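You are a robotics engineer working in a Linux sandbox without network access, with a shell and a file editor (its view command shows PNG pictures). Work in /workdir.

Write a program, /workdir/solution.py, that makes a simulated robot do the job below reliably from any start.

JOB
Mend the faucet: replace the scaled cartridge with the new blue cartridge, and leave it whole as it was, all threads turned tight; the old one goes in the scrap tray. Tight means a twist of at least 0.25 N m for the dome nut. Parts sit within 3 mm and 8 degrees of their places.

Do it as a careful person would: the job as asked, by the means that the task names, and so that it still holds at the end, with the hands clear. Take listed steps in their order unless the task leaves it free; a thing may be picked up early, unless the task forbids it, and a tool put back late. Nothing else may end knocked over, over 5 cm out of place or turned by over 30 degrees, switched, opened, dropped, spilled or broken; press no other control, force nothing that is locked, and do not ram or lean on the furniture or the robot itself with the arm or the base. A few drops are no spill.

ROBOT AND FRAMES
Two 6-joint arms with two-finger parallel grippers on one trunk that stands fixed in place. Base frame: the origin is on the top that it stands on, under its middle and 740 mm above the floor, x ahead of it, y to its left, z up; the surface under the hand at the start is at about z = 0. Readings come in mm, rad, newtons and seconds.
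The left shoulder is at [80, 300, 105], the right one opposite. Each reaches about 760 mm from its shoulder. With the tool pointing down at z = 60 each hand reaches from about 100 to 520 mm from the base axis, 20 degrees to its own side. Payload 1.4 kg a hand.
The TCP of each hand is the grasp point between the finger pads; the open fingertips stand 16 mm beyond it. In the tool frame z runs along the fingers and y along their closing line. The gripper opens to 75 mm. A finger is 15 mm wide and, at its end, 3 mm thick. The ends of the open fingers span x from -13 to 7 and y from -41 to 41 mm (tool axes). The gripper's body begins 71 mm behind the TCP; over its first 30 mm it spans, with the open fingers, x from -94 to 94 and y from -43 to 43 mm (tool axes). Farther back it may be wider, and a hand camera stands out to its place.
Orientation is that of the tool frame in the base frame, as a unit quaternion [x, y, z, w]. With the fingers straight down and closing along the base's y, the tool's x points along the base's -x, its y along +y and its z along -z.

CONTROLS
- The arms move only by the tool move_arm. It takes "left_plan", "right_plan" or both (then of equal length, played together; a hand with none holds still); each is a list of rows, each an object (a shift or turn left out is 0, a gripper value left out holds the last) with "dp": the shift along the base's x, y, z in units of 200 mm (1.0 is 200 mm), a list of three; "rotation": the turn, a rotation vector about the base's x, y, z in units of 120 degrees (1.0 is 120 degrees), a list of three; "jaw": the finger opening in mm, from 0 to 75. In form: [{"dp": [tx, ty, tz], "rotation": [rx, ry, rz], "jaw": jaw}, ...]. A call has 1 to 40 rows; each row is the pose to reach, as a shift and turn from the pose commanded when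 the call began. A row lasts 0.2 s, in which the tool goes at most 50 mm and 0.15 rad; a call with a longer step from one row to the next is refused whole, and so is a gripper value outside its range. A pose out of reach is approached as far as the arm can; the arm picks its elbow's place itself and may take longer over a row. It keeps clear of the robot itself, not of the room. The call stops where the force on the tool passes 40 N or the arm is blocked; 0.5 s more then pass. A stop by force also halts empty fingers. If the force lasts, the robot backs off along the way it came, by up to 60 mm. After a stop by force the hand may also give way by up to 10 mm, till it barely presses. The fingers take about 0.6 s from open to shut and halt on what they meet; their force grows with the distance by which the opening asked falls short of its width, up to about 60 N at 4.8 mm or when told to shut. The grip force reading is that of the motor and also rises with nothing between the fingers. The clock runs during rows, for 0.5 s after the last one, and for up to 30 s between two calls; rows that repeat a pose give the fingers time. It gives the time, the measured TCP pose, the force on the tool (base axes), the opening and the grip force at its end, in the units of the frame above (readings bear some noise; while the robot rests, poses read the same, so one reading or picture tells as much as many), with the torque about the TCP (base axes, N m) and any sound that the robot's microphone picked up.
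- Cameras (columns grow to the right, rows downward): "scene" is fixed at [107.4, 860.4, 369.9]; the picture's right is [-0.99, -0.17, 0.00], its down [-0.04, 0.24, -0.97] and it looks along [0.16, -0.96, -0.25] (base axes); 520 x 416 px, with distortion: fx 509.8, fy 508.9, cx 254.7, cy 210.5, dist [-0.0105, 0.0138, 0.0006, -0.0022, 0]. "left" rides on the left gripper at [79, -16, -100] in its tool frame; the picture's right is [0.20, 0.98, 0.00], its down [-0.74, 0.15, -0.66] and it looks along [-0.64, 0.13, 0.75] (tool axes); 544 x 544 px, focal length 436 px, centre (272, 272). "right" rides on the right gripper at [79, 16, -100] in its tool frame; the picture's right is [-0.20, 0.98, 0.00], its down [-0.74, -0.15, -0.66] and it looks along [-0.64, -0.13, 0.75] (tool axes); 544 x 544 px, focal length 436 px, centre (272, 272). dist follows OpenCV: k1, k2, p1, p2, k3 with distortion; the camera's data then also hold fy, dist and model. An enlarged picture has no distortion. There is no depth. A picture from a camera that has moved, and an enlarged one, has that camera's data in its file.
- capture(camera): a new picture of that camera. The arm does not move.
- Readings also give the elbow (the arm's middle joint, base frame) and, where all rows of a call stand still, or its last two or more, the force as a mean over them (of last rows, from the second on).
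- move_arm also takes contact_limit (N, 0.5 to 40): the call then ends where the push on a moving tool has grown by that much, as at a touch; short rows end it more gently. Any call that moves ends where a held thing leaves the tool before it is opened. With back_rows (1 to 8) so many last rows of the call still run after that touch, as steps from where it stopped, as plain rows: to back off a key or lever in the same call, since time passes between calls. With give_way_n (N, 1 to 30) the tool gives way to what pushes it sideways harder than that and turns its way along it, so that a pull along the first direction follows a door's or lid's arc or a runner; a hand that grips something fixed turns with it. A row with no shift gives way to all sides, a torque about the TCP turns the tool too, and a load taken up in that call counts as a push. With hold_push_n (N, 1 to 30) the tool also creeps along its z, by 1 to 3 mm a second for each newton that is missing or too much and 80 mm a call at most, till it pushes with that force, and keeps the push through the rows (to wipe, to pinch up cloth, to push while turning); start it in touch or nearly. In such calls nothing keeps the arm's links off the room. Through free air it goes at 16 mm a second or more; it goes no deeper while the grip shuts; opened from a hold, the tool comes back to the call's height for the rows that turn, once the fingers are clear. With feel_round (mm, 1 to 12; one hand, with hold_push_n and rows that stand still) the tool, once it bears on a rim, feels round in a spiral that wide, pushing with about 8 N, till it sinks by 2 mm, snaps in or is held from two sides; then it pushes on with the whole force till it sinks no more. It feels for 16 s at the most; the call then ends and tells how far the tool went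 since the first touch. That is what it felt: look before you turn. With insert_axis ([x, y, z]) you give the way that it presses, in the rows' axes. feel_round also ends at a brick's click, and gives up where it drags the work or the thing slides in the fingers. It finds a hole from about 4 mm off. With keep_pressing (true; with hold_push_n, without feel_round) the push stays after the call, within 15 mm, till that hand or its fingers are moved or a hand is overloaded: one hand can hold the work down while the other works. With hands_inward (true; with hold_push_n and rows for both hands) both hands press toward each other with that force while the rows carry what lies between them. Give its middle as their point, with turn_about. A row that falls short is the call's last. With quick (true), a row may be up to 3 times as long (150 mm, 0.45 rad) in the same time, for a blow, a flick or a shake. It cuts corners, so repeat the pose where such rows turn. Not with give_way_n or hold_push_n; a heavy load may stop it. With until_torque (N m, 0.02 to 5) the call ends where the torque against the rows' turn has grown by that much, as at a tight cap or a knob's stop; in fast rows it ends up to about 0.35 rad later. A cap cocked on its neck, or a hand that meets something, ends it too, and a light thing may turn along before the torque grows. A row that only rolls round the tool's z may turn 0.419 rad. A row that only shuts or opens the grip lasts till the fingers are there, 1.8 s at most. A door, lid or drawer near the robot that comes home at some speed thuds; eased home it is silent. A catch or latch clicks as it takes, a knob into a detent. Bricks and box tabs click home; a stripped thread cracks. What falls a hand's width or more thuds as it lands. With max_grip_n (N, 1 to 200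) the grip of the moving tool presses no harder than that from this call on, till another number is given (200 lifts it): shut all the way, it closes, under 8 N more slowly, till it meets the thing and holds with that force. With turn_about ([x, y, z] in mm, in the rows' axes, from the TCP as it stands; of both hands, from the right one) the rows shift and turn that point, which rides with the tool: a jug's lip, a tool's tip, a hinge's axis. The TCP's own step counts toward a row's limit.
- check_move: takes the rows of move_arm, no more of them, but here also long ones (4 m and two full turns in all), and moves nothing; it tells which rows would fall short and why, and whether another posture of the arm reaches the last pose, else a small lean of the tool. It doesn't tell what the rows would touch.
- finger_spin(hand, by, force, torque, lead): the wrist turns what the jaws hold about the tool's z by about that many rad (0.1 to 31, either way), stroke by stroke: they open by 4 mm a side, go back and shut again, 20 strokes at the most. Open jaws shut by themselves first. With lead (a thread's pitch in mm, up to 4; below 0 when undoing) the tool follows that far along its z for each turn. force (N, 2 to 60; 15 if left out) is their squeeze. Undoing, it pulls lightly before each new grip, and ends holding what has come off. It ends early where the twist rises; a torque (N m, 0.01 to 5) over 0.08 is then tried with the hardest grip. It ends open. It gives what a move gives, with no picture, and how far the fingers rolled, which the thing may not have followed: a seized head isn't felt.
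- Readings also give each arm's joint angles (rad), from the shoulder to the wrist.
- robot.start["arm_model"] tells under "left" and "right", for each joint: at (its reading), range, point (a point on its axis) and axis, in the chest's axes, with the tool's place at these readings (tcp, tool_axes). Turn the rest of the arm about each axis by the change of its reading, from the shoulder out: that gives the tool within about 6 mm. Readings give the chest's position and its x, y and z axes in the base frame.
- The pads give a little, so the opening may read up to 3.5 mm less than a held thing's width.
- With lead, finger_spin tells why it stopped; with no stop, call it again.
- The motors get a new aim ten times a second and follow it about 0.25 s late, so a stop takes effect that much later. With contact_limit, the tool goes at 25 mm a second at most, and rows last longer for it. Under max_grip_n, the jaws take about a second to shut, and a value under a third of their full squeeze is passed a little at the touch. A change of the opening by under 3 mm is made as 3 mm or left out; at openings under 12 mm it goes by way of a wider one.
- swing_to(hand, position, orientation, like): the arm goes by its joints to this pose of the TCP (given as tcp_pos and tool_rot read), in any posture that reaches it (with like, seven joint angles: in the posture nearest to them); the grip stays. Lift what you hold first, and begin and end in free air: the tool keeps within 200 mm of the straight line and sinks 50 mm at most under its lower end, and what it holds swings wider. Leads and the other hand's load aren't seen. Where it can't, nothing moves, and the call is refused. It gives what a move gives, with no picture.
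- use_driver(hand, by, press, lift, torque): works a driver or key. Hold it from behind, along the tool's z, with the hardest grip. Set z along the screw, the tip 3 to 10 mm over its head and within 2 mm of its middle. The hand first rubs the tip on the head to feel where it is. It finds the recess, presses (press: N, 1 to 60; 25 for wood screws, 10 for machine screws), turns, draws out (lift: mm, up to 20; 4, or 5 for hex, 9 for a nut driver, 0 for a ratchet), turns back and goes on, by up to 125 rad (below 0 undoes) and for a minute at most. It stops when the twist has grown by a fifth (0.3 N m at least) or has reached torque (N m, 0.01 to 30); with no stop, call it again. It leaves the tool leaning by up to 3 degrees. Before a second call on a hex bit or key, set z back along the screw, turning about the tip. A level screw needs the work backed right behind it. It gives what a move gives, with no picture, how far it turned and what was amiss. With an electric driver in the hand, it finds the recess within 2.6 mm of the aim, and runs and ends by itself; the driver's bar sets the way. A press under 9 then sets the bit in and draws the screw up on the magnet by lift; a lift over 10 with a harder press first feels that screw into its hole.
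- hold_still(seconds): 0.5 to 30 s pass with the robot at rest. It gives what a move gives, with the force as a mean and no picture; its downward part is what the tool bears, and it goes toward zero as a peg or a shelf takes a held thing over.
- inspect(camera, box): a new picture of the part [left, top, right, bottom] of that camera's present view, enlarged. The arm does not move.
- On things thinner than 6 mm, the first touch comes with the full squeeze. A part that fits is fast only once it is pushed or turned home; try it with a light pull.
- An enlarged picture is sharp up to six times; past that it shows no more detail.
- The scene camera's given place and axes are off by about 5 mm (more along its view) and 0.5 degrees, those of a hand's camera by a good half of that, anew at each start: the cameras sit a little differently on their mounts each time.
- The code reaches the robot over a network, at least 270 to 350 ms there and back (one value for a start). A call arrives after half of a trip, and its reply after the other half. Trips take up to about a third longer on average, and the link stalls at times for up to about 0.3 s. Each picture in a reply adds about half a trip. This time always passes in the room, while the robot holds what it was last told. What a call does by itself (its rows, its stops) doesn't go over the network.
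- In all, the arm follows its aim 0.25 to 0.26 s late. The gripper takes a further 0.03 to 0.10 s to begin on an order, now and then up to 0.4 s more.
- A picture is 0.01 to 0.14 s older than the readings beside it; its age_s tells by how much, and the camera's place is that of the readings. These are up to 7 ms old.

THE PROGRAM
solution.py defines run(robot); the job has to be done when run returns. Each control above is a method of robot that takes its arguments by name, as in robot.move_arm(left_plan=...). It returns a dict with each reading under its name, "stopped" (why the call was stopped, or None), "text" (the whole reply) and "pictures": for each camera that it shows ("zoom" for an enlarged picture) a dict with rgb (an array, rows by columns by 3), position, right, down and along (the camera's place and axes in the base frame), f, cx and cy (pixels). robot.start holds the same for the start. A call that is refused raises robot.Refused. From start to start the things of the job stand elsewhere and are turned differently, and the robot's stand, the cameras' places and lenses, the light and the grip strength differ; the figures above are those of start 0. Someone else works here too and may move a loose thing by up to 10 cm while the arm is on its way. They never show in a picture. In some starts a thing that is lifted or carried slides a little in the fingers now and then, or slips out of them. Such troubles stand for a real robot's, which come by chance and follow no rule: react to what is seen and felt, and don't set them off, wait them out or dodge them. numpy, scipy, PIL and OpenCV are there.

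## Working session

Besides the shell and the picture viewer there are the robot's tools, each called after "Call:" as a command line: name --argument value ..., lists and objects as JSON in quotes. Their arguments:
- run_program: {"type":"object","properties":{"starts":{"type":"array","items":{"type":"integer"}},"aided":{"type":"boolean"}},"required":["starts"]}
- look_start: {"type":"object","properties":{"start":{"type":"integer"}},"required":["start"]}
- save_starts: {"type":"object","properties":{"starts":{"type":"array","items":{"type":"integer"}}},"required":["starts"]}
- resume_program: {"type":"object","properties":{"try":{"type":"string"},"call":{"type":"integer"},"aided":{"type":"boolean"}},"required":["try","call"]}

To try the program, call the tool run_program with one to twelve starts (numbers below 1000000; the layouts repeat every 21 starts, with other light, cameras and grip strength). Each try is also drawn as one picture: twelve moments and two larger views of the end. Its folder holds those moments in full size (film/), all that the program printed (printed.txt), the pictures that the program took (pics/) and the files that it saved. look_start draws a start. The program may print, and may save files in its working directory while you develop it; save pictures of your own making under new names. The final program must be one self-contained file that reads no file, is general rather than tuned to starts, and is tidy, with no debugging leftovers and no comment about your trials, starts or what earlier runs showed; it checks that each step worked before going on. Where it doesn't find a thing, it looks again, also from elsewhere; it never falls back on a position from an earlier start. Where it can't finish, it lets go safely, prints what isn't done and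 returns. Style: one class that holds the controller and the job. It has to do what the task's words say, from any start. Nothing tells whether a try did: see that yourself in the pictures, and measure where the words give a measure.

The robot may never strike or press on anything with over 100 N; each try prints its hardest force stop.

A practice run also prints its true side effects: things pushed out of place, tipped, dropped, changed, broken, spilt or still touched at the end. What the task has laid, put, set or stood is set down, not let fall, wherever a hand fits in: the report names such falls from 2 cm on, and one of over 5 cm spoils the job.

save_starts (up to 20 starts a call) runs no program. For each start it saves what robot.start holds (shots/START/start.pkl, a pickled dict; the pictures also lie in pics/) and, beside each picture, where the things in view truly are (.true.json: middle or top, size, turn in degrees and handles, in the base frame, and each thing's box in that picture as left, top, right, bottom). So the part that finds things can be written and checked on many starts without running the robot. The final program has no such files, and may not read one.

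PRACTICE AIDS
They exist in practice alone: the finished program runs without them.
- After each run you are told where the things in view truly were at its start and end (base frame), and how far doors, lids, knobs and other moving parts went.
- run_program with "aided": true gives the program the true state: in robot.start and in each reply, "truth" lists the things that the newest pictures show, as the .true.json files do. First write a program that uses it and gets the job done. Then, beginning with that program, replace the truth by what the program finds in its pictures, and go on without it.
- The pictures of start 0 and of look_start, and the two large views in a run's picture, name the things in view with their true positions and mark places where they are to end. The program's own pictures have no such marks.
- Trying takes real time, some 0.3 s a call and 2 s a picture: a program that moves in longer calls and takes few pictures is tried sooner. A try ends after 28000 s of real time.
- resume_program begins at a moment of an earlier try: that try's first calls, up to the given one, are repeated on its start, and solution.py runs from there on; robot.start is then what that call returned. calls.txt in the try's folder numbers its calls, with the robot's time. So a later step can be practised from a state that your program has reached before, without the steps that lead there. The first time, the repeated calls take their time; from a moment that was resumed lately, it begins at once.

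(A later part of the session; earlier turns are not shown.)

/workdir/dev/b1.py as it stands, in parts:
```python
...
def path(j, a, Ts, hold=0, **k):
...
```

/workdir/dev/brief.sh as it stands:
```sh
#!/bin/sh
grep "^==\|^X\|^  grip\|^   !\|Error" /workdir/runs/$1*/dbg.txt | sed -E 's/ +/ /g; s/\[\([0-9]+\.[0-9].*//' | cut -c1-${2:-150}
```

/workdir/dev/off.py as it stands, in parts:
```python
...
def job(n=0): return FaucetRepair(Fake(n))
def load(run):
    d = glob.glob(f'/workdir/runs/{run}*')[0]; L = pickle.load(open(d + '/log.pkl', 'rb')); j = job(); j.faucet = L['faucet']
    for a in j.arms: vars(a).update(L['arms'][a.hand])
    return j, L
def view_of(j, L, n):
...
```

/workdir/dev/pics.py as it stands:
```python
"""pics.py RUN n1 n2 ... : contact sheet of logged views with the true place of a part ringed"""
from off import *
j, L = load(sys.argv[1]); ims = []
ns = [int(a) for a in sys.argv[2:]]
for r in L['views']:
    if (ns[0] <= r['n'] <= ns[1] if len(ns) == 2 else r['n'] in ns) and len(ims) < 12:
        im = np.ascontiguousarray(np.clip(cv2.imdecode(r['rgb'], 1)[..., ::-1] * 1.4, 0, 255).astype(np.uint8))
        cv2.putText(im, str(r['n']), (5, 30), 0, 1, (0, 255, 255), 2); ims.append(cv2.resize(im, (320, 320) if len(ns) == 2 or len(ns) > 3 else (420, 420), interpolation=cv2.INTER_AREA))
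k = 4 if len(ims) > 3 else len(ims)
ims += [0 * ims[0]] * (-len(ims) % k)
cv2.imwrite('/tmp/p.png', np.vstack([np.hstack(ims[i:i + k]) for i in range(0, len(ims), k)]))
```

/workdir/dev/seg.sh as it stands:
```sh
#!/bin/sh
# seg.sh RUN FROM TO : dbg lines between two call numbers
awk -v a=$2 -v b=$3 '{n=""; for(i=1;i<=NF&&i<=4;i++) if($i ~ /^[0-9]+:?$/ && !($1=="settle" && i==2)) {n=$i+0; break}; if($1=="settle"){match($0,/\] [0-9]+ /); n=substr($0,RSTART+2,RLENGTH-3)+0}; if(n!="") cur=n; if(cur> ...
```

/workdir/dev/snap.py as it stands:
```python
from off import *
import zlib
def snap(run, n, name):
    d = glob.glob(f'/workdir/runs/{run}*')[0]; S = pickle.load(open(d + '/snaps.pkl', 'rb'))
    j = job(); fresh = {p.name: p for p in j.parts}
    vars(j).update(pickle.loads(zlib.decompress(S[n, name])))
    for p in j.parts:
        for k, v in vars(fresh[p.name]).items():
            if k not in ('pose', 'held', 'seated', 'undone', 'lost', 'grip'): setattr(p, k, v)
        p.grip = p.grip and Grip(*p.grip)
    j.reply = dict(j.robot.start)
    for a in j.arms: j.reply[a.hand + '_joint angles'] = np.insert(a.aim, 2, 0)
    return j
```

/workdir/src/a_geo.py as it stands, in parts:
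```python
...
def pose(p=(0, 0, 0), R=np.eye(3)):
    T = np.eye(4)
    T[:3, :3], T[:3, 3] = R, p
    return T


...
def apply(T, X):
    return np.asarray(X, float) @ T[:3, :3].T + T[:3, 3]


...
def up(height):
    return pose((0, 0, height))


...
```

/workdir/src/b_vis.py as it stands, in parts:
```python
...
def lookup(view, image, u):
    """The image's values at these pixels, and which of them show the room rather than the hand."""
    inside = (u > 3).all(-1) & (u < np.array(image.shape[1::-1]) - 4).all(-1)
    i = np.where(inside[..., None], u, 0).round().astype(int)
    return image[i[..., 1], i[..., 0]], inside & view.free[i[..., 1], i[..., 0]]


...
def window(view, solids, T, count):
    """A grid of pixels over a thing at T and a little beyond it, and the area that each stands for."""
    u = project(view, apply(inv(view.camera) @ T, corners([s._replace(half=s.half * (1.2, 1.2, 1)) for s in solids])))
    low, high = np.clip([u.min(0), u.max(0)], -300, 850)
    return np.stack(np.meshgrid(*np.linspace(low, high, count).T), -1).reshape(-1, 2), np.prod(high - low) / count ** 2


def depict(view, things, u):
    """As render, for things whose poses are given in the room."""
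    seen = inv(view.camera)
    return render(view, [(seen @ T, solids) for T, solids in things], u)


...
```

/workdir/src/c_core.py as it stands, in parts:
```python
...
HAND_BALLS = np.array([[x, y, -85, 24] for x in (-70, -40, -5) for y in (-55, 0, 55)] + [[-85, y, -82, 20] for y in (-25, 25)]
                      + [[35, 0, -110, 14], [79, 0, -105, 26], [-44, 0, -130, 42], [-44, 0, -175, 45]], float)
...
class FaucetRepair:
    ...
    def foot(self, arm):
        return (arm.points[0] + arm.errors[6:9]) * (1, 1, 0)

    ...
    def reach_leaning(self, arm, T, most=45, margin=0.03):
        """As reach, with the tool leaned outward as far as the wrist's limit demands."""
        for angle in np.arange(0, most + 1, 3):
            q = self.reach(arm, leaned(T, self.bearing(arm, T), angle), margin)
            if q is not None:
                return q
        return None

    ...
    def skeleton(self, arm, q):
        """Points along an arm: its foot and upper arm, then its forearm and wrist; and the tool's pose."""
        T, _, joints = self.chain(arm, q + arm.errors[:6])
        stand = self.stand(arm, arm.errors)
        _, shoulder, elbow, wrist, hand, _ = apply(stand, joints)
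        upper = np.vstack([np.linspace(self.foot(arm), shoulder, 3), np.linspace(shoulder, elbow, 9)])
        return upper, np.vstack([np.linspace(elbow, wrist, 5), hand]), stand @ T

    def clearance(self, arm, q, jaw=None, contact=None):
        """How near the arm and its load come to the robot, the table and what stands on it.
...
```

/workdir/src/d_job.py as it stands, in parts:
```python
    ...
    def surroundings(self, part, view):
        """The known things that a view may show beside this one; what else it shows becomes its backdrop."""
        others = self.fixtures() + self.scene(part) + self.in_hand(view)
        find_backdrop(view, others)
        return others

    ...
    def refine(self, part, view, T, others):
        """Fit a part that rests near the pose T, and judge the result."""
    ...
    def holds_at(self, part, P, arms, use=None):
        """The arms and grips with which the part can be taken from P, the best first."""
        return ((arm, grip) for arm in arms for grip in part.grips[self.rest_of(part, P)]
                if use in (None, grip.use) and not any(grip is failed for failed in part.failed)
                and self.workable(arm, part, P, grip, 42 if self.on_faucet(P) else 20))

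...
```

```bash
cd /workdir && sed -n '/^> remove_nut/,$p' runs/040_start10/dbg.txt | grep -v "sight\|    go\|settle\|^  File\|^    " | sed -E 's/ +/ /g' | cut -c1-200 | sed -n '1,12p;40,140p'
```

```text
> remove_nut 59 t=135.4
> room_for 59 t=135.4 dome nut
> unscrew 61 t=140.9
> set_down 97 t=274.2
 ! 98 ['heard: thud', 'stopped in row 16 (left hand): the held thing left the tool; the commanded pose is now the measured one'] [(0.0, 41.6), (0.0, 42.5)]
X set_down 98: Setback('the dome nut slipped out of the fingers')
> recover 98 t=278.5
> locate 100 t=282.3 dome nut
 spot 103 dome nut False [(15, 0.31, 1, 0.15, 309), (14, 0.33, 1, 0.15, 281)] 
 spot 105 dome nut False [(3, 0.02, 0, 0.18, -2840), (2, 0.06, 1, 0.08, 253)] 
 spot 107 dome nut False [(36, 0.32, 1, 0.05, 49), (24, 0.32, 1, 0.05, 1)] 
 spot 109 dome nut False [(19, 0.32, 2, 0.08, 193), (6, 0.03, 0, 0.1, -961)] 
 spot 182 dome nut True [(128, 0.91, 2, 0.04, 1150), (25, 0.39, 1, 0.17, 1428)] (array([540.2, 297.1, 26. ]), 2, 'err [ 0.5 -0.6 0. ] tilt 180/180')
> insert_new 182 t=522.7
> fetch 182 t=522.7 new cartridge
> locate 182 t=522.7 new cartridge
 spot 184 new cartridge False [(224, 0.96, 0, 0.06, 1594), (224, 0.97, 0, 0.06, 1580)] 
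 spot 186 new cartridge True [(178, 0.95, 0, 0.06, 1121), (177, 0.94, 0, 0.06, 1121)] (array([130.6, 117.4, 0. ]), 0, 'err [-2.4 0.6 0. ] yaw -1 tilt 0/0')
 spot 188 new cartridge True [(223, 0.98, 0, 0.03, 2889), (223, 0.97, 0, 0.04, 2893)] (array([130.6, 118.7, 0. ]), 0, 'err [-2.4 1.8 0. ] yaw -1 tilt 0/0')
 grip 188 l new cartridge rest 0 fit w8.5 o40 slant 18 to -27 at [130.6 118.7 0. ]
> pick_up 188 t=555.0 new cartridge
 there 190 new cartridge True 258 0.98 m0.06 err [-2.8 0.1 0. ] yaw 0 tilt 0/0
 there 192 new cartridge True 261 0.98 m0.05 err [-1.9 0. 0. ] yaw 0 tilt 0/0
 gauge 195 new cartridge True [(205, 0.95)] [-2.5 0.5 0.3 -0.3 -0.1 -0.4] err [-0.9 -0.4 0.5] yaw -1 tilt 0/1
 gauge 201 new cartridge True [(193, 0.93)] [ 0.3 0. 0. -0.1 0.8 -0.3] err [ 1.3 1.5 -0.7] yaw -0 tilt 1/1
> enter 201 t=585.0
 gauge 205 new cartridge True [(181, 0.86)] [ 0. -0.1 0.1 -0. 0.2 -0.2] err [ 1.6 0.7 -0.3] yaw 0 tilt 0/0
 home 224 new cartridge True 103 0.86 [-0.1 0.2 -1.2 -0.2 0.2 -0.2] err [0.5 0. 0. ] yaw 0 tilt 0/0
> refit_nut 224 t=620.7
> fetch 224 t=620.7 dome nut
> locate 224 t=620.7 dome nut
 spot 226 dome nut True [(154, 0.89, 2, 0.02, 1198), (153, 0.88, 2, 0.01, 1222)] (array([540.1, 297.3, 26. ]), 2, 'err [ 0.5 -0.5 0. ] tilt 180/180')
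 spot 228 dome nut True [(128, 0.9, 2, 0.04, 1188), (24, 0.47, 1, 0.17, 1275)] (array([540.1, 297.3, 26. ]), 2, 'err [ 0.5 -0.4 0. ] tilt 180/180')
> relay 228 t=633.6 dome nut
> room_for 228 t=633.6 dome nut
> room_for 228 t=633.6 dome nut
> room_for 228 t=633.6 dome nut
> room_for 228 t=633.6 dome nut
> room_for 228 t=633.6 dome nut
> room_for 228 t=633.6 dome nut
 grip 230 l dome nut rest 2 turn w48.5 o70 slant 45 to 46 at [540.1 297.3 26. ]
> pick_up 230 t=643.1 dome nut
 there 232 dome nut False 73 0.72 m0.06 err [ 0.5 -0.4 0. ] tilt 180/180
X pick_up 232: Setback('the dome nut is not where it was')
> recover 232 t=647.3
> locate 234 t=651.5 dome nut
 spot 236 dome nut True [(162, 0.94, 2, 0.02, 1153), (155, 0.9, 2, 0.02, 1154)] (array([540.4, 297.2, 26. ]), 2, 'err [ 0.8 -0.6 0. ] tilt 180/180')
 spot 238 dome nut True [(132, 0.94, 2, 0.04, 1172), (24, 0.62, 1, 0.15, 1214)] (array([540.1, 297.2, 26. ]), 2, 'err [ 0.5 -0.5 0. ] tilt 180/180')
> refit_nut 238 t=662.1
> fetch 238 t=662.1 dome nut
> locate 238 t=662.1 dome nut
 spot 240 dome nut True [(151, 0.87, 2, 0.01, 1245), (146, 0.84, 2, 0.02, 1224)] (array([540.5, 295.7, 26. ]), 2, 'err [ 0.8 -2. 0. ] tilt 180/180')
 spot 242 dome nut True [(130, 0.93, 2, 0.04, 1098), (25, 0.48, 1, 0.17, 1296)] (array([540.3, 297.3, 26. ]), 2, 'err [ 0.7 -0.4 0. ] tilt 180/180')
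> relay 242 t=674.1 dome nut
> room_for 242 t=674.1 dome nut
> room_for 242 t=674.1 dome nut
> room_for 242 t=674.1 dome nut
> room_for 242 t=674.1 dome nut
> room_for 242 t=674.1 dome nut
> room_for 242 t=674.1 dome nut
 grip 244 l dome nut rest 2 turn w48.5 o70 slant 45 to -46 at [540.3 297.3 26. ]
> pick_up 244 t=683.9 dome nut
 there 246 dome nut False 68 0.67 m0.09 err [ 0.7 -0.4 0. ] tilt 180/180
X pick_up 246: Setback('the dome nut is not where it was')
> recover 246 t=691.5
> locate 248 t=695.7 dome nut
 spot 250 dome nut True [(145, 0.93, 2, 0.02, 1306), (141, 0.9, 2, 0.02, 1319)] (array([540.2, 299.3, 26. ]), 2, 'err [0.6 1.6 0. ] tilt 180/180')
 spot 252 dome nut True [(142, 0.99, 2, 0.03, 1480), (141, 0.98, 2, 0.03, 1473)] (array([538.9, 297.6, 26. ]), 2, 'err [-0.7 -0.1 0. ] tilt 180/180')
> refit_nut 252 t=710.3
> fetch 252 t=710.3 dome nut
> locate 252 t=710.3 dome nut
 spot 254 dome nut True [(147, 0.86, 2, 0.02, 1311), (146, 0.85, 2, 0.02, 1277)] (array([540.4, 296.7, 26. ]), 2, 'err [ 0.8 -1. 0. ] tilt 180/180')
 spot 256 dome nut True [(129, 0.91, 2, 0.04, 1167), (24, 0.59, 1, 0.16, 1178)] (array([539.9, 297.7, 26. ]), 2, 'err [ 0.2 -0. 0. ] tilt 180/180')
> relay 256 t=722.6 dome nut
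> room_for 256 t=722.6 dome nut
> room_for 256 t=722.6 dome nut
> room_for 256 t=722.6 dome nut
> room_for 256 t=722.6 dome nut
> room_for 256 t=722.6 dome nut
> room_for 256 t=722.6 dome nut
 grip 258 l dome nut rest 2 turn w48.5 o70 slant 38 to 0 at [539.9 297.7 26. ]
> pick_up 258 t=732.2 dome nut
 there 260 dome nut True 104 1.00 m0.04 err [-0.9 0. 0. ] tilt 180/180
 there 262 dome nut True 88 0.86 m0.05 err [-0.5 -2.5 0. ] tilt 180/180
 gauge 269 dome nut True [] [0. 0. 0. 0. 0. 0.] err [-0.5 -0.6 0. ] tilt 180/180
> set_down 270 t=755.2
 gauge 272 dome nut True [] [0. 0. 0. 0. 0. 0.] err [-3. 1.3 -1.1] tilt 179/179
> locate 278 t=768.7 dome nut
 spot 280 dome nut True [(168, 0.97, 2, 0.01, 1163), (168, 0.97, 2, 0.01, 1191)] (array([396. , 239.5, 26. ]), 2, 'err [-0.1 1. 0. ] tilt 180/180')
 spot 282 dome nut True [(156, 0.99, 2, 0.02, 1726), (154, 0.98, 2, 0.02, 1848)] (array([394.8, 239.7, 26. ]), 2, 'err [-1.3 1.2 0. ] tilt 180/180')
> relay 282 t=785.3 dome nut
> room_for 282 t=785.3 dome nut
 grip 284 l dome nut rest 2 turn w48.5 o70 slant 45 to 0 at [394.8 239.7 26. ]
> pick_up 284 t=792.0 dome nut
 there 286 dome nut False 83 0.81 m0.09 err [-1.3 1.2 0. ] tilt 180/180
X pick_up 286: Setback('the dome nut is not where it was')
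> recover 286 t=797.7
> locate 288 t=801.8 dome nut
 spot 290 dome nut True [(166, 0.96, 2, 0.01, 1221), (165, 0.95, 2, 0.02, 1183)] (array([395.9, 239.3, 26. ]), 2, 'err [-0.2 0.8 0. ] tilt 180/180')
 spot 292 dome nut True [(158, 0.99, 2, 0.02, 1753), (157, 0.99, 2, 0.02, 1813)] (array([394.3, 238.9, 26. ]), 2, 'err [-1.8 0.4 0. ] tilt 180/180')
> refit_nut 292 t=818.6
> fetch 292 t=818.6 dome nut
> locate 292 t=818.6 dome nut
 spot 294 dome nut True [(162, 0.99, 2, 0.02, 1286), (162, 1.0, 2, 0.02, 1290)] (array([396.1, 240.6, 26. ]), 2, 'err [0.1 2. 0. ] tilt 180/180')
 spot 296 dome nut True [(134, 0.91, 2, 0.03, 1747), (132, 0.9, 2, 0.03, 1797)] (array([395.6, 238.7, 26. ]), 2, 'err [-0.5 0.2 0. ] tilt 180/180')
> relay 296 t=829.1 dome nut
> room_for 296 t=829.1 dome nut
> room_for 296 t=829.1 dome nut
> room_for 296 t=829.1 dome nut
 grip 298 l dome nut rest 2 turn w48.5 o60.5 slant 45 to 0 at [395.6 238.7 26. ]
> pick_up 298 t=837.8 dome nut
 there 300 dome nut False 81 0.79 m0.09 err [-0.5 0.2 0. ] tilt 180/180
X pick_up 300: Setback('the dome nut is not where it was')
```

```bash
cd /workdir/dev && cat > r11.py <<'EOF'
"""r11.py RUN part n... : refine at the logged pose, show picture, model tone and real tone"""
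from off import *
j, L = load(sys.argv[1]); p = getattr(j, sys.argv[2]); rows = []
for n in map(int, sys.argv[3:]):
    v = view_of(j, L, n); j.arm = v.arm; p.lost = True; others = j.surroundings(p, v)
    f = j.refine(p, v, p.pose, others); print(n, f.count, round(f.share, 2), f.match, f.sound)
    u = window(v, p.shape, f.pose, 2)[0]; c = u.mean(0); r = int(np.abs(u - c).max() * 1.1); c = c.round().astype(int)
    U = np.stack(np.meshgrid(np.linspace(c[0] - r, c[0] + r, 200), np.linspace(c[1] - r, c[1] + r, 200)), -1).reshape(-1, 2)
    col = lambda t: cv2.applyColorMap(np.clip((t.reshape(200, 200) + 1) * 170, 0, 255).astype(np.uint8), cv2.COLORMAP_JET)
    rgb = np.clip(lookup(v, v.rgb, U)[0].reshape(200, 200, 3)[..., ::-1] * 1.4, 0, 255).astype(np.uint8)
    rows.append(np.vstack([rgb, col(lookup(v, v.tone, U)[0]), col(depict(v, [(f.pose, p.shape)] + others, U)[1])]))
cv2.imwrite('/tmp/p.png', np.hstack(rows))
EOF
python r11.py 040_start10 nut 228 232 246 260 286 300
```

```text
228 128 0.9 namespace(mismatch=np.float64(0.04428905890722213), gain=np.float64(1188.289763629667), in_view=np.float64(0.9982142857142857)) True
232 73 0.72 namespace(mismatch=np.float64(0.05524942413859435), gain=np.float64(-351.1449014265139), in_view=np.float64(0.9979919678714859)) False
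246 68 0.67 namespace(mismatch=np.float64(0.09346759043956873), gain=np.float64(-98.62542226256143), in_view=np.float64(0.9979919678714859)) False
260 104 1.0 namespace(mismatch=np.float64(0.03868210343914054), gain=np.float64(500.71729011301613), in_view=np.float64(0.9982078853046595)) True
286 83 0.81 namespace(mismatch=np.float64(0.09033297447425487), gain=np.float64(-204.10082842999896), in_view=np.float64(0.9982758620689656)) False
300 81 0.79 namespace(mismatch=np.float64(0.08810336672495471), gain=np.float64(-132.472324149504), in_view=np.float64(0.9982578397212544)) False
```

View /tmp/p.png

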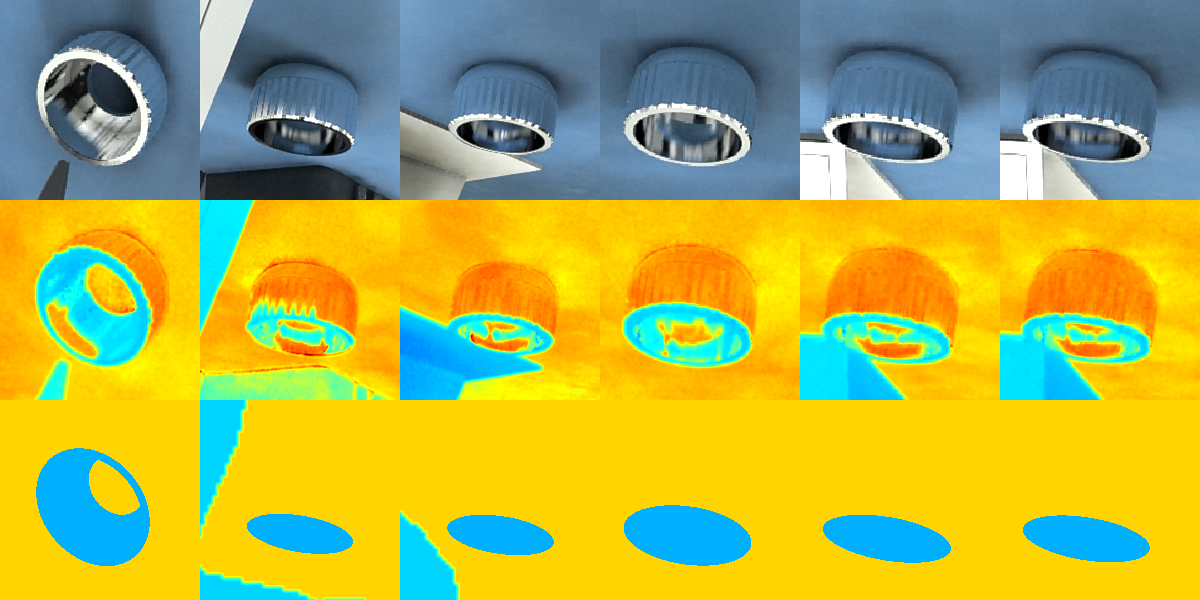

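```bash
cd /workdir && dev/seg.sh 040_start10 311 372 | grep -v "sight\|spot\|room_for\|^  File\|^    [a-z]" | cut -c1-200 | head -40; echo; dev/seg.sh 040_start13 200 230 | grep -v "sight" | cut -c1-200 | head -30; echo; dev/seg.sh 040_start20 255 305 | grep -v "sight\|room_for" | cut -c1-200
```

```text
 grip 312 l dome nut rest 2 turn w48.5 o70 slant 38 to 0 at [395.7 238.8 26. ]
> pick_up 312 t=884.1 dome nut
 there 314 dome nut True 101 0.97 m0.06 err [-2.1 0.4 0. ] tilt 180/180
 there 316 dome nut True 77 0.75 m0.08 err [-1.1 -0.3 0. ] tilt 180/180
 settle 1 [-0.3 0.3 0.7] 319 l tool [ 70.3 138.3 18.1] yaw 168 tilt 142.0 F [ 0.9 -0.9 0.8] tz 0.03 w 69.8 g 0.2
 gauge 321 dome nut True [] [0. 0. 0. 0. 0. 0.] err [-0.1 1. 0. ] tilt 180/180
 ! 322 ['stopped in row 6 (left hand): the held thing left the tool; the commanded pose is now the measured one'] [(0.0, 43.0), (0.0, 43.3)]
X pick_up 322: Setback('the dome nut slipped out of the fingers')
> recover 322 t=903.4
> refit_nut 329 t=919.4
> relay 333 t=930.5 dome nut
 grip 335 l dome nut rest 2 turn w48.5 o70 slant 45 to 0 at [406.3 225.7 26. ]
> pick_up 335 t=936.8 dome nut
 there 337 dome nut False 68 0.67 m0.09 err [0.1 1.1 0. ] tilt 180/180
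X pick_up 337: Setback('the dome nut is not where it was')
> recover 337 t=946.1
> refit_nut 343 t=961.5
> relay 347 t=972.3 dome nut
 grip 349 l dome nut rest 2 turn w48.5 o60.5 slant 45 to 0 at [406.2 225.6 26. ]
> pick_up 349 t=979.6 dome nut
 there 351 dome nut False 67 0.66 m0.09 err [-0. 1. 0.] tilt 180/180
X pick_up 351: Setback('the dome nut is not where it was')
> recover 351 t=988.5
> refit_nut 357 t=1004.2
> relay 361 t=1015.8 dome nut
 grip 363 l dome nut rest 2 turn w48.5 o70 slant 38 to 0 at [406.4 225.9 26. ]
> pick_up 363 t=1024.2 dome nut
 there 365 dome nut True 85 0.82 m0.07 err [-2.1 -0.3 0. ] tilt 180/180
 there 367 dome nut True 69 0.68 m0.09 err [-1.4 -0.3 0. ] tilt 180/180
 settle 0 [-1.1 0.8 -0.1] 368 l tool [ 79.4 125. 17.4] yaw 167 tilt 142.1 F [-1.4 0.5 -0.3] tz 0.04 w 69.8 g 0.1
 gauge 370 dome nut True [] [0. 0. 0. 0. 0. 0.] err [-1.2 0.6 -0. ] tilt 180/180
> set_down 371 t=1044.2
 ! 372 ['stopped in row 9 (left hand): the held thing left the tool; the commanded pose is now the measured one'] [(0.0, 42.9), (0.0, 42.6)]
X set_down 372: Setback('the dome nut slipped out of the fingers')
Traceback (most recent call last):
 File "solution.py", line 1781, in run
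 j.work() if BLOB is None else trial(j); print('END', j.n, j.reply['t'])
 ~~~~~~^^
 File "solution.py", line 1654, in work
 self.persist(step)

 home 201 new cartridge True 106 0.88 [-0.1 0.1 -1.5 -0.2 0.2 -0.9] err [0.5 0. 0. ] yaw 0 tilt 0/0
> refit_nut 201 t=505.5
 spot 203 dome nut True [(194, 0.95, 0, 0.01, 848), (191, 0.94, 0, 0.01, 846)] (([142.6, 37.6, 0.2]), 0, 'err [-1.9 -2.9 0.2] yaw 43 tilt 0/0')
 grip 203 l dome nut rest 0 fit w48.5 o70 slant 0 to 76 at [142.6 37.6 0.2]
> pick_up 203 t=510.5 dome nut
 there 205 dome nut True 178 0.98 m0.02 err [-1.3 -1.8 0.1] yaw 43 tilt 0/0
 there 207 dome nut False 0 0.00 m0.12 err [-10.3 -80.8 0.1] yaw 47 tilt 0/0
X pick_up 207: Setback('the dome nut is not where it was')
> recover 207 t=520.0
> refit_nut 209 t=524.2
 spot 211 dome nut False [(0, 0.0, 0, 0.09, -1702)] 
 spot 213 dome nut True [(124, 0.7, 0, 0.03, 635), (17, 0.85, 2, 0.13, 302)] (([151.3, 116.6, 0. ]), 0, 'err [-2.9 -2.8 0. ] yaw 56 tilt 0/0')
 spot 215 dome nut True [(92, 0.74, 0, 0.05, 501), (90, 0.72, 0, 0.05, 554)] (([151.6, 118.3, 0. ]), 0, 'err [-2.6 -1.1 0. ] yaw 56 tilt 0/0')
 grip 215 l dome nut rest 0 fit w48.5 o70 slant 0 to -60 at [151.6 118.3 0. ]
> pick_up 215 t=546.8 dome nut
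 there 217 dome nut True 53 0.96 m0.04 err [-1.8 -1.7 0. ] yaw 56 tilt 0/0
 there 219 dome nut False 0 0.00 m0.08 err [-1.8 -1.7 0. ] yaw 56 tilt 0/0
X pick_up 219: Setback('the dome nut is not where it was')
> recover 219 t=556.3
 spot 223 dome nut False [(75, 0.84, 0, 0.05, 306), (74, 0.86, 0, 0.05, 293)] 
 spot 225 dome nut True [(106, 0.59, 0, 0.04, 486), (2, 0.06, 1, 0.07, 383)] (([152.7, 116.8, 0. ]), 0, 'err [-1.5 -2.6 0. ] yaw 56 tilt 0/0')
 spot 227 dome nut False [(60, 0.66, 0, 0.04, 427), (4, 0.06, 1, 0.09, 368)] 
 spot 229 dome nut True [(86, 0.77, 0, 0.05, 312), (22, 0.21, 1, 0.06, -40)] (([152.3, 117.1, 0. ]), 0, 'err [-1.9 -2.2 0. ] yaw 56 tilt 0/0')

 there 256 lever True 222 0.90 m0.02 err [ 4.3 0.1 -0.5] yaw -1 tilt 0/0
 there 258 lever True 196 0.75 m0.02 err [ 4.2 0.5 -0.5] yaw -1 tilt 0/0
 settle 3 [ 0.3 -0.1 -1.2] 265 l tool [ 39. 190. 22.8] yaw 177 tilt 159.9 F [0.4 0.1 0.8] tz -0.02 w 65.5 g 0.1
 gauge 267 lever True [(115, 0.73)] [ 0.3 -0.6 -0.4 0.1 0.1 0.3] err [ 3.7 2. -0.2] yaw -1 tilt 0/0
 gauge 273 lever False [(47, 0.3), (29, 0.18), (12, 0.08)] [0. 0. 0. 0. 0. 0.] err [ 1.6 1.3 -1.5] yaw -0 tilt 1/1
X refit_lever 273: Setback('the lever has shifted in the fingers')
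> recover 273 t=683.2
> set_down 274 t=686.6
 gauge 276 lever True [(108, 0.69), (108, 0.69), (65, 0.36)] [ 2.3 -0.2 -2.1 0. -0.3 -0.1] err [-0.3 2.1 1.9] yaw 0 tilt 1/1
 go 278 l load [ 55.6 191. 2. ] yaw -2 tilt 1.1 F [-1.7 -0.4 5.5] tz 0.03 w 43.8 g 58.4 | true [ 55. 188.3 0.5] yaw -3 tilt 0 
> refit_lever 282 t=701.5
 spot 284 lever True [(217, 0.9, 0, 0.02, 3248), (217, 0.9, 0, 0.02, 3249)] (([377.1, 290.8, 1.6]), 0, 'err [2.5 3.5 1.1] yaw 0 tilt 1/0')
 grip 284 l lever rest 0 fit w44 o66 slant 20 to 2 at [377.1 290.8 1.6]
> pick_up 284 t=706.3 lever
 there 286 lever True 182 0.91 m0.02 err [2.7 1.1 0.6] yaw -0 tilt 1/0
 there 288 lever True 188 0.87 m0.02 err [3.3 0.1 0. ] yaw -0 tilt 0/0
 settle 0 [-0.1 1. 1.2] 289 l tool [ 41.8 190.6 25.7] yaw 178 tilt 159.6 F [0.8 0.4 1.6] tz 0.05 w 65.8 g 0.1
 gauge 291 lever True [(120, 0.74)] [-0.5 -0.6 0. 0.2 -0.2 0.2] err [3.8 2.6 0.2] yaw -0 tilt 0/0
 gauge 297 lever False [(46, 0.29), (21, 0.13), (12, 0.09)] [0. 0. 0. 0. 0. 0.] err [ 1.2 1.4 -1.4] yaw 0 tilt 1/1
X refit_lever 297: Setback('the lever has shifted in the fingers')
> recover 297 t=730.9
> set_down 298 t=734.4
 gauge 300 lever True [(133, 0.85)] [ 2. -0.2 -2. 0.1 -0.3 -0.1] err [-0.6 1.2 1.5] yaw -0 tilt 1/1
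 go 302 l load [ 52.6 189.4 3.9] yaw -2 tilt 0.5 F [-2.6 -1. 9. ] tz 0.01 w 43.8 g 59.2 | true [ 54. 187.3 -0.5] yaw -3 tilt 2 
```

```bash
cd /workdir/dev && python pics.py 040_start20 267 273 297 && cp /tmp/p.png /tmp/p1.png && python pics.py 040_start13 213 217 219 && python -c "
import cv2,numpy as np
cv2.imwrite('/tmp/p.png',np.vstack([cv2.imread('/tmp/p1.png'),cv2.imread('/tmp/p.png')]))"; cd ..; dev/seg.sh 040_start20 305 338 | grep "gauge"; for s in 11 12 13 14 15 17 18 19; do grep "gauge.*lever" runs/040_start$s/dbg.txt | sed -E 's/.*lever (True|False) \[\(([0-9]+), ([0-9.]+)\).*/\2:\3/' | tr '\n' ' '; echo; done
```

```text
 gauge 315 lever True [(135, 0.87)] [ 1.3 -0.6 -1.2 0.1 -0.6 0.2] err [1.7 2.5 0.6] yaw -0 tilt 1/0
 gauge 321 lever True [(63, 0.44), (24, 0.17), (32, 0.26)] [ 0.7 0.1 -0.7 -0. 0.4 -0.2] err [-1.9 1.6 0.5] yaw -0 tilt 1/1
 gauge 325 lever True [(71, 0.49), (39, 0.27), (20, 0.15)] [ 0.3 -0. -0.1 -0. 0.3 -0.1] err [-1.2 1.9 0.2] yaw 1 tilt 1/1
120:0.86 130:0.93 70:0.55 75:0.59 
131:0.94 124:0.88 120:0.85 76:0.59 76:0.58 
135:0.87 125:0.83 67:0.49 75:0.54 
98:0.72 118:0.86 77:0.63 75:0.6 
126:0.87 127:0.77 90:0.58 94:0.61 
122:0.68 104:0.67 91:0.64 94:0.64 
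135:0.7 132:0.65 108:0.58 108:0.58 
118:0.66 121:0.72 86:0.55 89:0.56 
```

View /tmp/p.png

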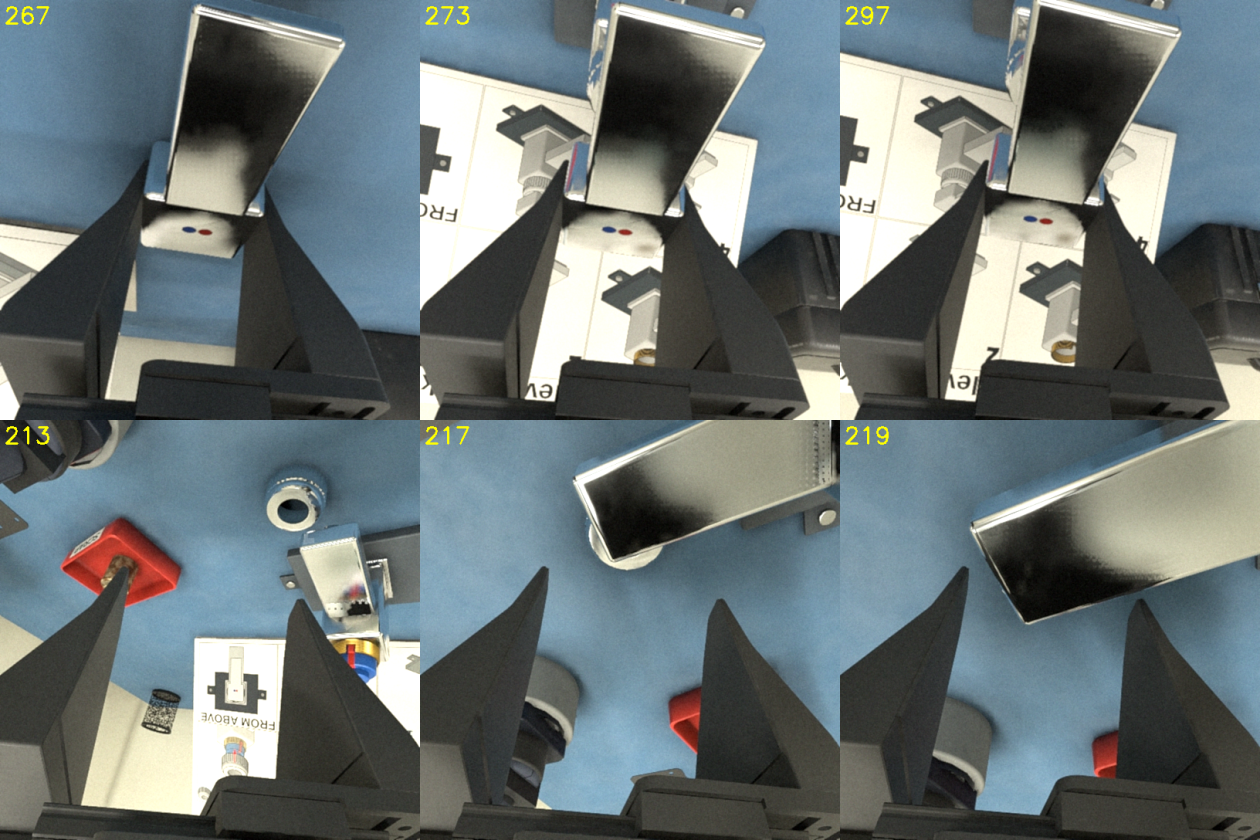

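```bash
cd /workdir && grep -h "robot's body" runs/03*/dbg.txt runs/040*/dbg.txt | wc -l; grep -l "robot's body" runs/03*/dbg.txt runs/040*/dbg.txt; sed -n '164,165p' runs/040_start17/calls.txt | cut -c1-600; dev/seg.sh 040_start17 158 170 | cut -c1-200; python - <<'EOF'
import sys; sys.path.insert(0,'/workdir/dev')
from off import *
j=job(); a=j.arms[0]; print(a.points, a.axes, np.degrees(a.limits), a.home, sep='\n')
EOF
```

```text
11
runs/035_start5/dbg.txt
runs/038_start8/dbg.txt
runs/039_start4/dbg.txt
runs/040_start17/dbg.txt
164 427.9 s move_arm
165 428.9 s swing_to
 there 158 new cartridge True 200 0.85 m0.11 err [-3.1 3.9 -0. ] yaw -1 tilt 0/0
 settle 1 [-0.6 0.6 0.5] 161 l tool [-188. 114. 33.4] yaw -148 tilt 143.4 F [ 0.6 -1.7 1.1] tz -0.03 w 56.3 g 0.0
 gauge 163 new cartridge True [(57, 0.46), (54, 0.41), (54, 0.43)] [-0.5 -1. -2.1 -0. -1.6 -0. ] err [ 0.9 3.3 -0.2] yaw -3 tilt 1/7
 ! 164 ["left hand out of reach, approached as far as the arm can: row 3 (row 3: the arm would meet the robot's body; short by 12.0 mm and "] [(34.0, 51.8), (0.0, 38.4)]
> set_down 164 t=427.9
 gauge 167 new cartridge False [(38, 0.33), (20, 0.16), (31, 0.24)] [0. 0. 0. 0. 0. 0.] err [1.6 1.5 0.2] yaw -2 tilt 0/15
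 go 169 l load [-23.4 146.8 3.1] yaw -28 tilt 1.7 F [-2.1 0.9 4.2] tz -0.01 w 34.0 g 51.5 | true [-21.7 146.3 3. ] yaw -28 tilt 16 
[[ 60.  299.9  64. ]
 [ 80.  299.7 104.9]
 [192.2 298.5 343.9]
 [444.4 295.7 345. ]
 [482.8 295.3 270.4]
 [442.8 295.3 235.7]]
[[ 0.  0. -1.]
 [ 0.  1.  0.]
 [ 0.  1.  0.]
 [ 0.  1.  0.]
 [ 1. -0. -0.]
 [ 0.  0.  1.]]
[[-145.7  170.7]
 [ -85.7  115.7]
 [   4.3  172.7]
 [ -85.7   85.7]
 [   4.3  175.7]
 [-115.7  115.7]]
[[ -1.   -0.   -0.  396.9]
 [ -0.    1.   -0.  293.1]
 [  0.   -0.   -1.  105.4]
 [  0.    0.    0.    1. ]]
```

```bash
cd /workdir/dev && cat > r12.py <<'EOF'
from snap import *
import zlib
def body(j, arm, q):
    upper, fore, T = j.skeleton(arm, q); X = apply(T, HAND_BALLS[:, :3])
    d = cdist(X, upper) - HAND_BALLS[:, 3:]; i, k = np.unravel_index(d.argmin(), d.shape)
    return f'hand {d.min():.0f} ball {HAND_BALLS[i]} upper {k}; fore {cdist(fore[2:], upper[:6]).min():.0f} q {np.degrees(q)}'
for run, n, name, part in (('039', 431, 'pick_up', 'nut'), ('039', 531, 'pick_up', 'nut'), ('040_start10', 284, 'pick_up', 'nut'), ('040_start17', 154, 'pick_up', 'new')):
    S = pickle.load(open(glob.glob(f'/workdir/runs/{run}*')[0] + '/snaps.pkl', 'rb'))
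    n = max(k[0] for k in S if k[1] == name and k[0] <= n + 2)
    j = snap(run, n, name); p = getattr(j, part); arm, g = next(j.holds_at(p, p.pose, [j.arm], 'turn'))
    print(run, n, p.pose[:3, 3], j.foot(arm))
    for T in (p.pose @ g.pose, p.pose @ g.pose @ up(-70), p.pose @ g.pose @ up(-85), up(40) @ p.pose @ g.pose):
        q = j.reach_leaning(arm, T); print('  ', round(j.clearance(arm, q, g.opening, p)), body(j, arm, q))
EOF
python r12.py; grep -h -B3 "robot's body" ../runs/035*/dbg.txt ../runs/038*/dbg.txt | grep "grip\|body" | cut -c1-180
```

```text
039 431 [ 348.2 -256.5   26. ] [  73.8 -293.1    0. ]
   11 hand 104 ball [  79.    0. -105.   26.] upper 1; fore 121 q [  7.2 -24.1 157.7  -1.1  88.1  -0.4]
   -5 hand 45 ball [  79.    0. -105.   26.] upper 2; fore 130 q [  7.2 -45.8 153.9  24.5  88.2  -0.4]
   -41 hand 33 ball [  79.    0. -105.   26.] upper 2; fore 133 q [  7.2 -49.4 152.2  29.7  88.2  -0.4]
   51 hand 96 ball [  79.    0. -105.   26.] upper 2; fore 138 q [  7.2 -29.4 150.4  11.5  88.1  -0.4]
039 531 [ 348.9 -256.9   26. ] [  73.8 -293.1    0. ]
   11 hand 105 ball [  79.    0. -105.   26.] upper 1; fore 121 q [  7.1 -23.9 157.6  -1.2  88.1  -0.4]
   -3 hand 46 ball [  79.    0. -105.   26.] upper 2; fore 130 q [  7.1 -45.6 153.8  24.3  88.2  -0.4]
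   -39 hand 34 ball [  79.    0. -105.   26.] upper 2; fore 134 q [  7.2 -49.2 152.2  29.5  88.2  -0.4]
   51 hand 96 ball [  79.    0. -105.   26.] upper 2; fore 138 q [  7.1 -29.2 150.3  11.4  88.1  -0.4]
040_start10 284 [394.8 239.7  26. ] [ 65.7 309.9   0. ]
   11 hand 164 ball [  79.    0. -105.   26.] upper 1; fore 143 q [ 13.   -7.2 147.3  -6.2  93.8  -1.6]
   42 hand 105 ball [  79.    0. -105.   26.] upper 2; fore 142 q [ 12.9 -27.4 147.8  13.4  93.7  -1.6]
   49 hand 93 ball [  79.    0. -105.   26.] upper 2; fore 144 q [ 12.9 -31.3 147.2  18.   93.7  -1.7]
   49 hand 155 ball [  79.    0. -105.   26.] upper 2; fore 157 q [ 13.  -13.1 141.3   5.6  93.7  -1.6]
   ! 139 ["left hand out of reach, approached as far as the arm can: row 4 (row 4: the arm would meet the robot's body; short by 10.0 mm and "] [(40.2, 0.1), (0.0, 42.0)]
   ! 141 ["left hand out of reach, approached as far as the arm can: row 3 (row 3: the arm would meet the robot's body; short by 3.0 mm and 0"] [(40.2, 0.1), (0.0, 42.4)]
   ! 147 ["left hand out of reach, approached as far as the arm can: row 3 (row 3: the arm would meet the robot's body; short by 3.0 mm and 0"] [(40.2, 0.0), (0.0, 41.5)]
   ! 151 ["left hand out of reach, approached as far as the arm can: row 3 (row 3: the arm would meet the robot's body; short by 5.0 mm and 0"] [(40.2, 0.0), (0.0, 42.0)]
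   ! 153 ["left hand out of reach, approached as far as the arm can: row 3 (row 3: the arm would meet the robot's body; short by 3.0 mm and 0"] [(40.2, 0.0), (0.0, 41.6)]
   ! 354 ["left hand out of reach, approached as far as the arm can: row 1 (row 1: the arm would meet the robot's body; short by 20.0 mm and "] [(69.2, 0.0), (70.0, 0.2)]Traceback (most recent call last):
  File "/workdir/dev/r12.py", line 10, in <module>
    j = snap(run, n, name); p = getattr(j, part); arm, g = next(j.holds_at(p, p.pose, [j.arm], 'turn'))
                                                           ~~~~^^^^^^^^^^^^^^^^^^^^^^^^^^^^^^^^^^^^^^^^
StopIteration
```

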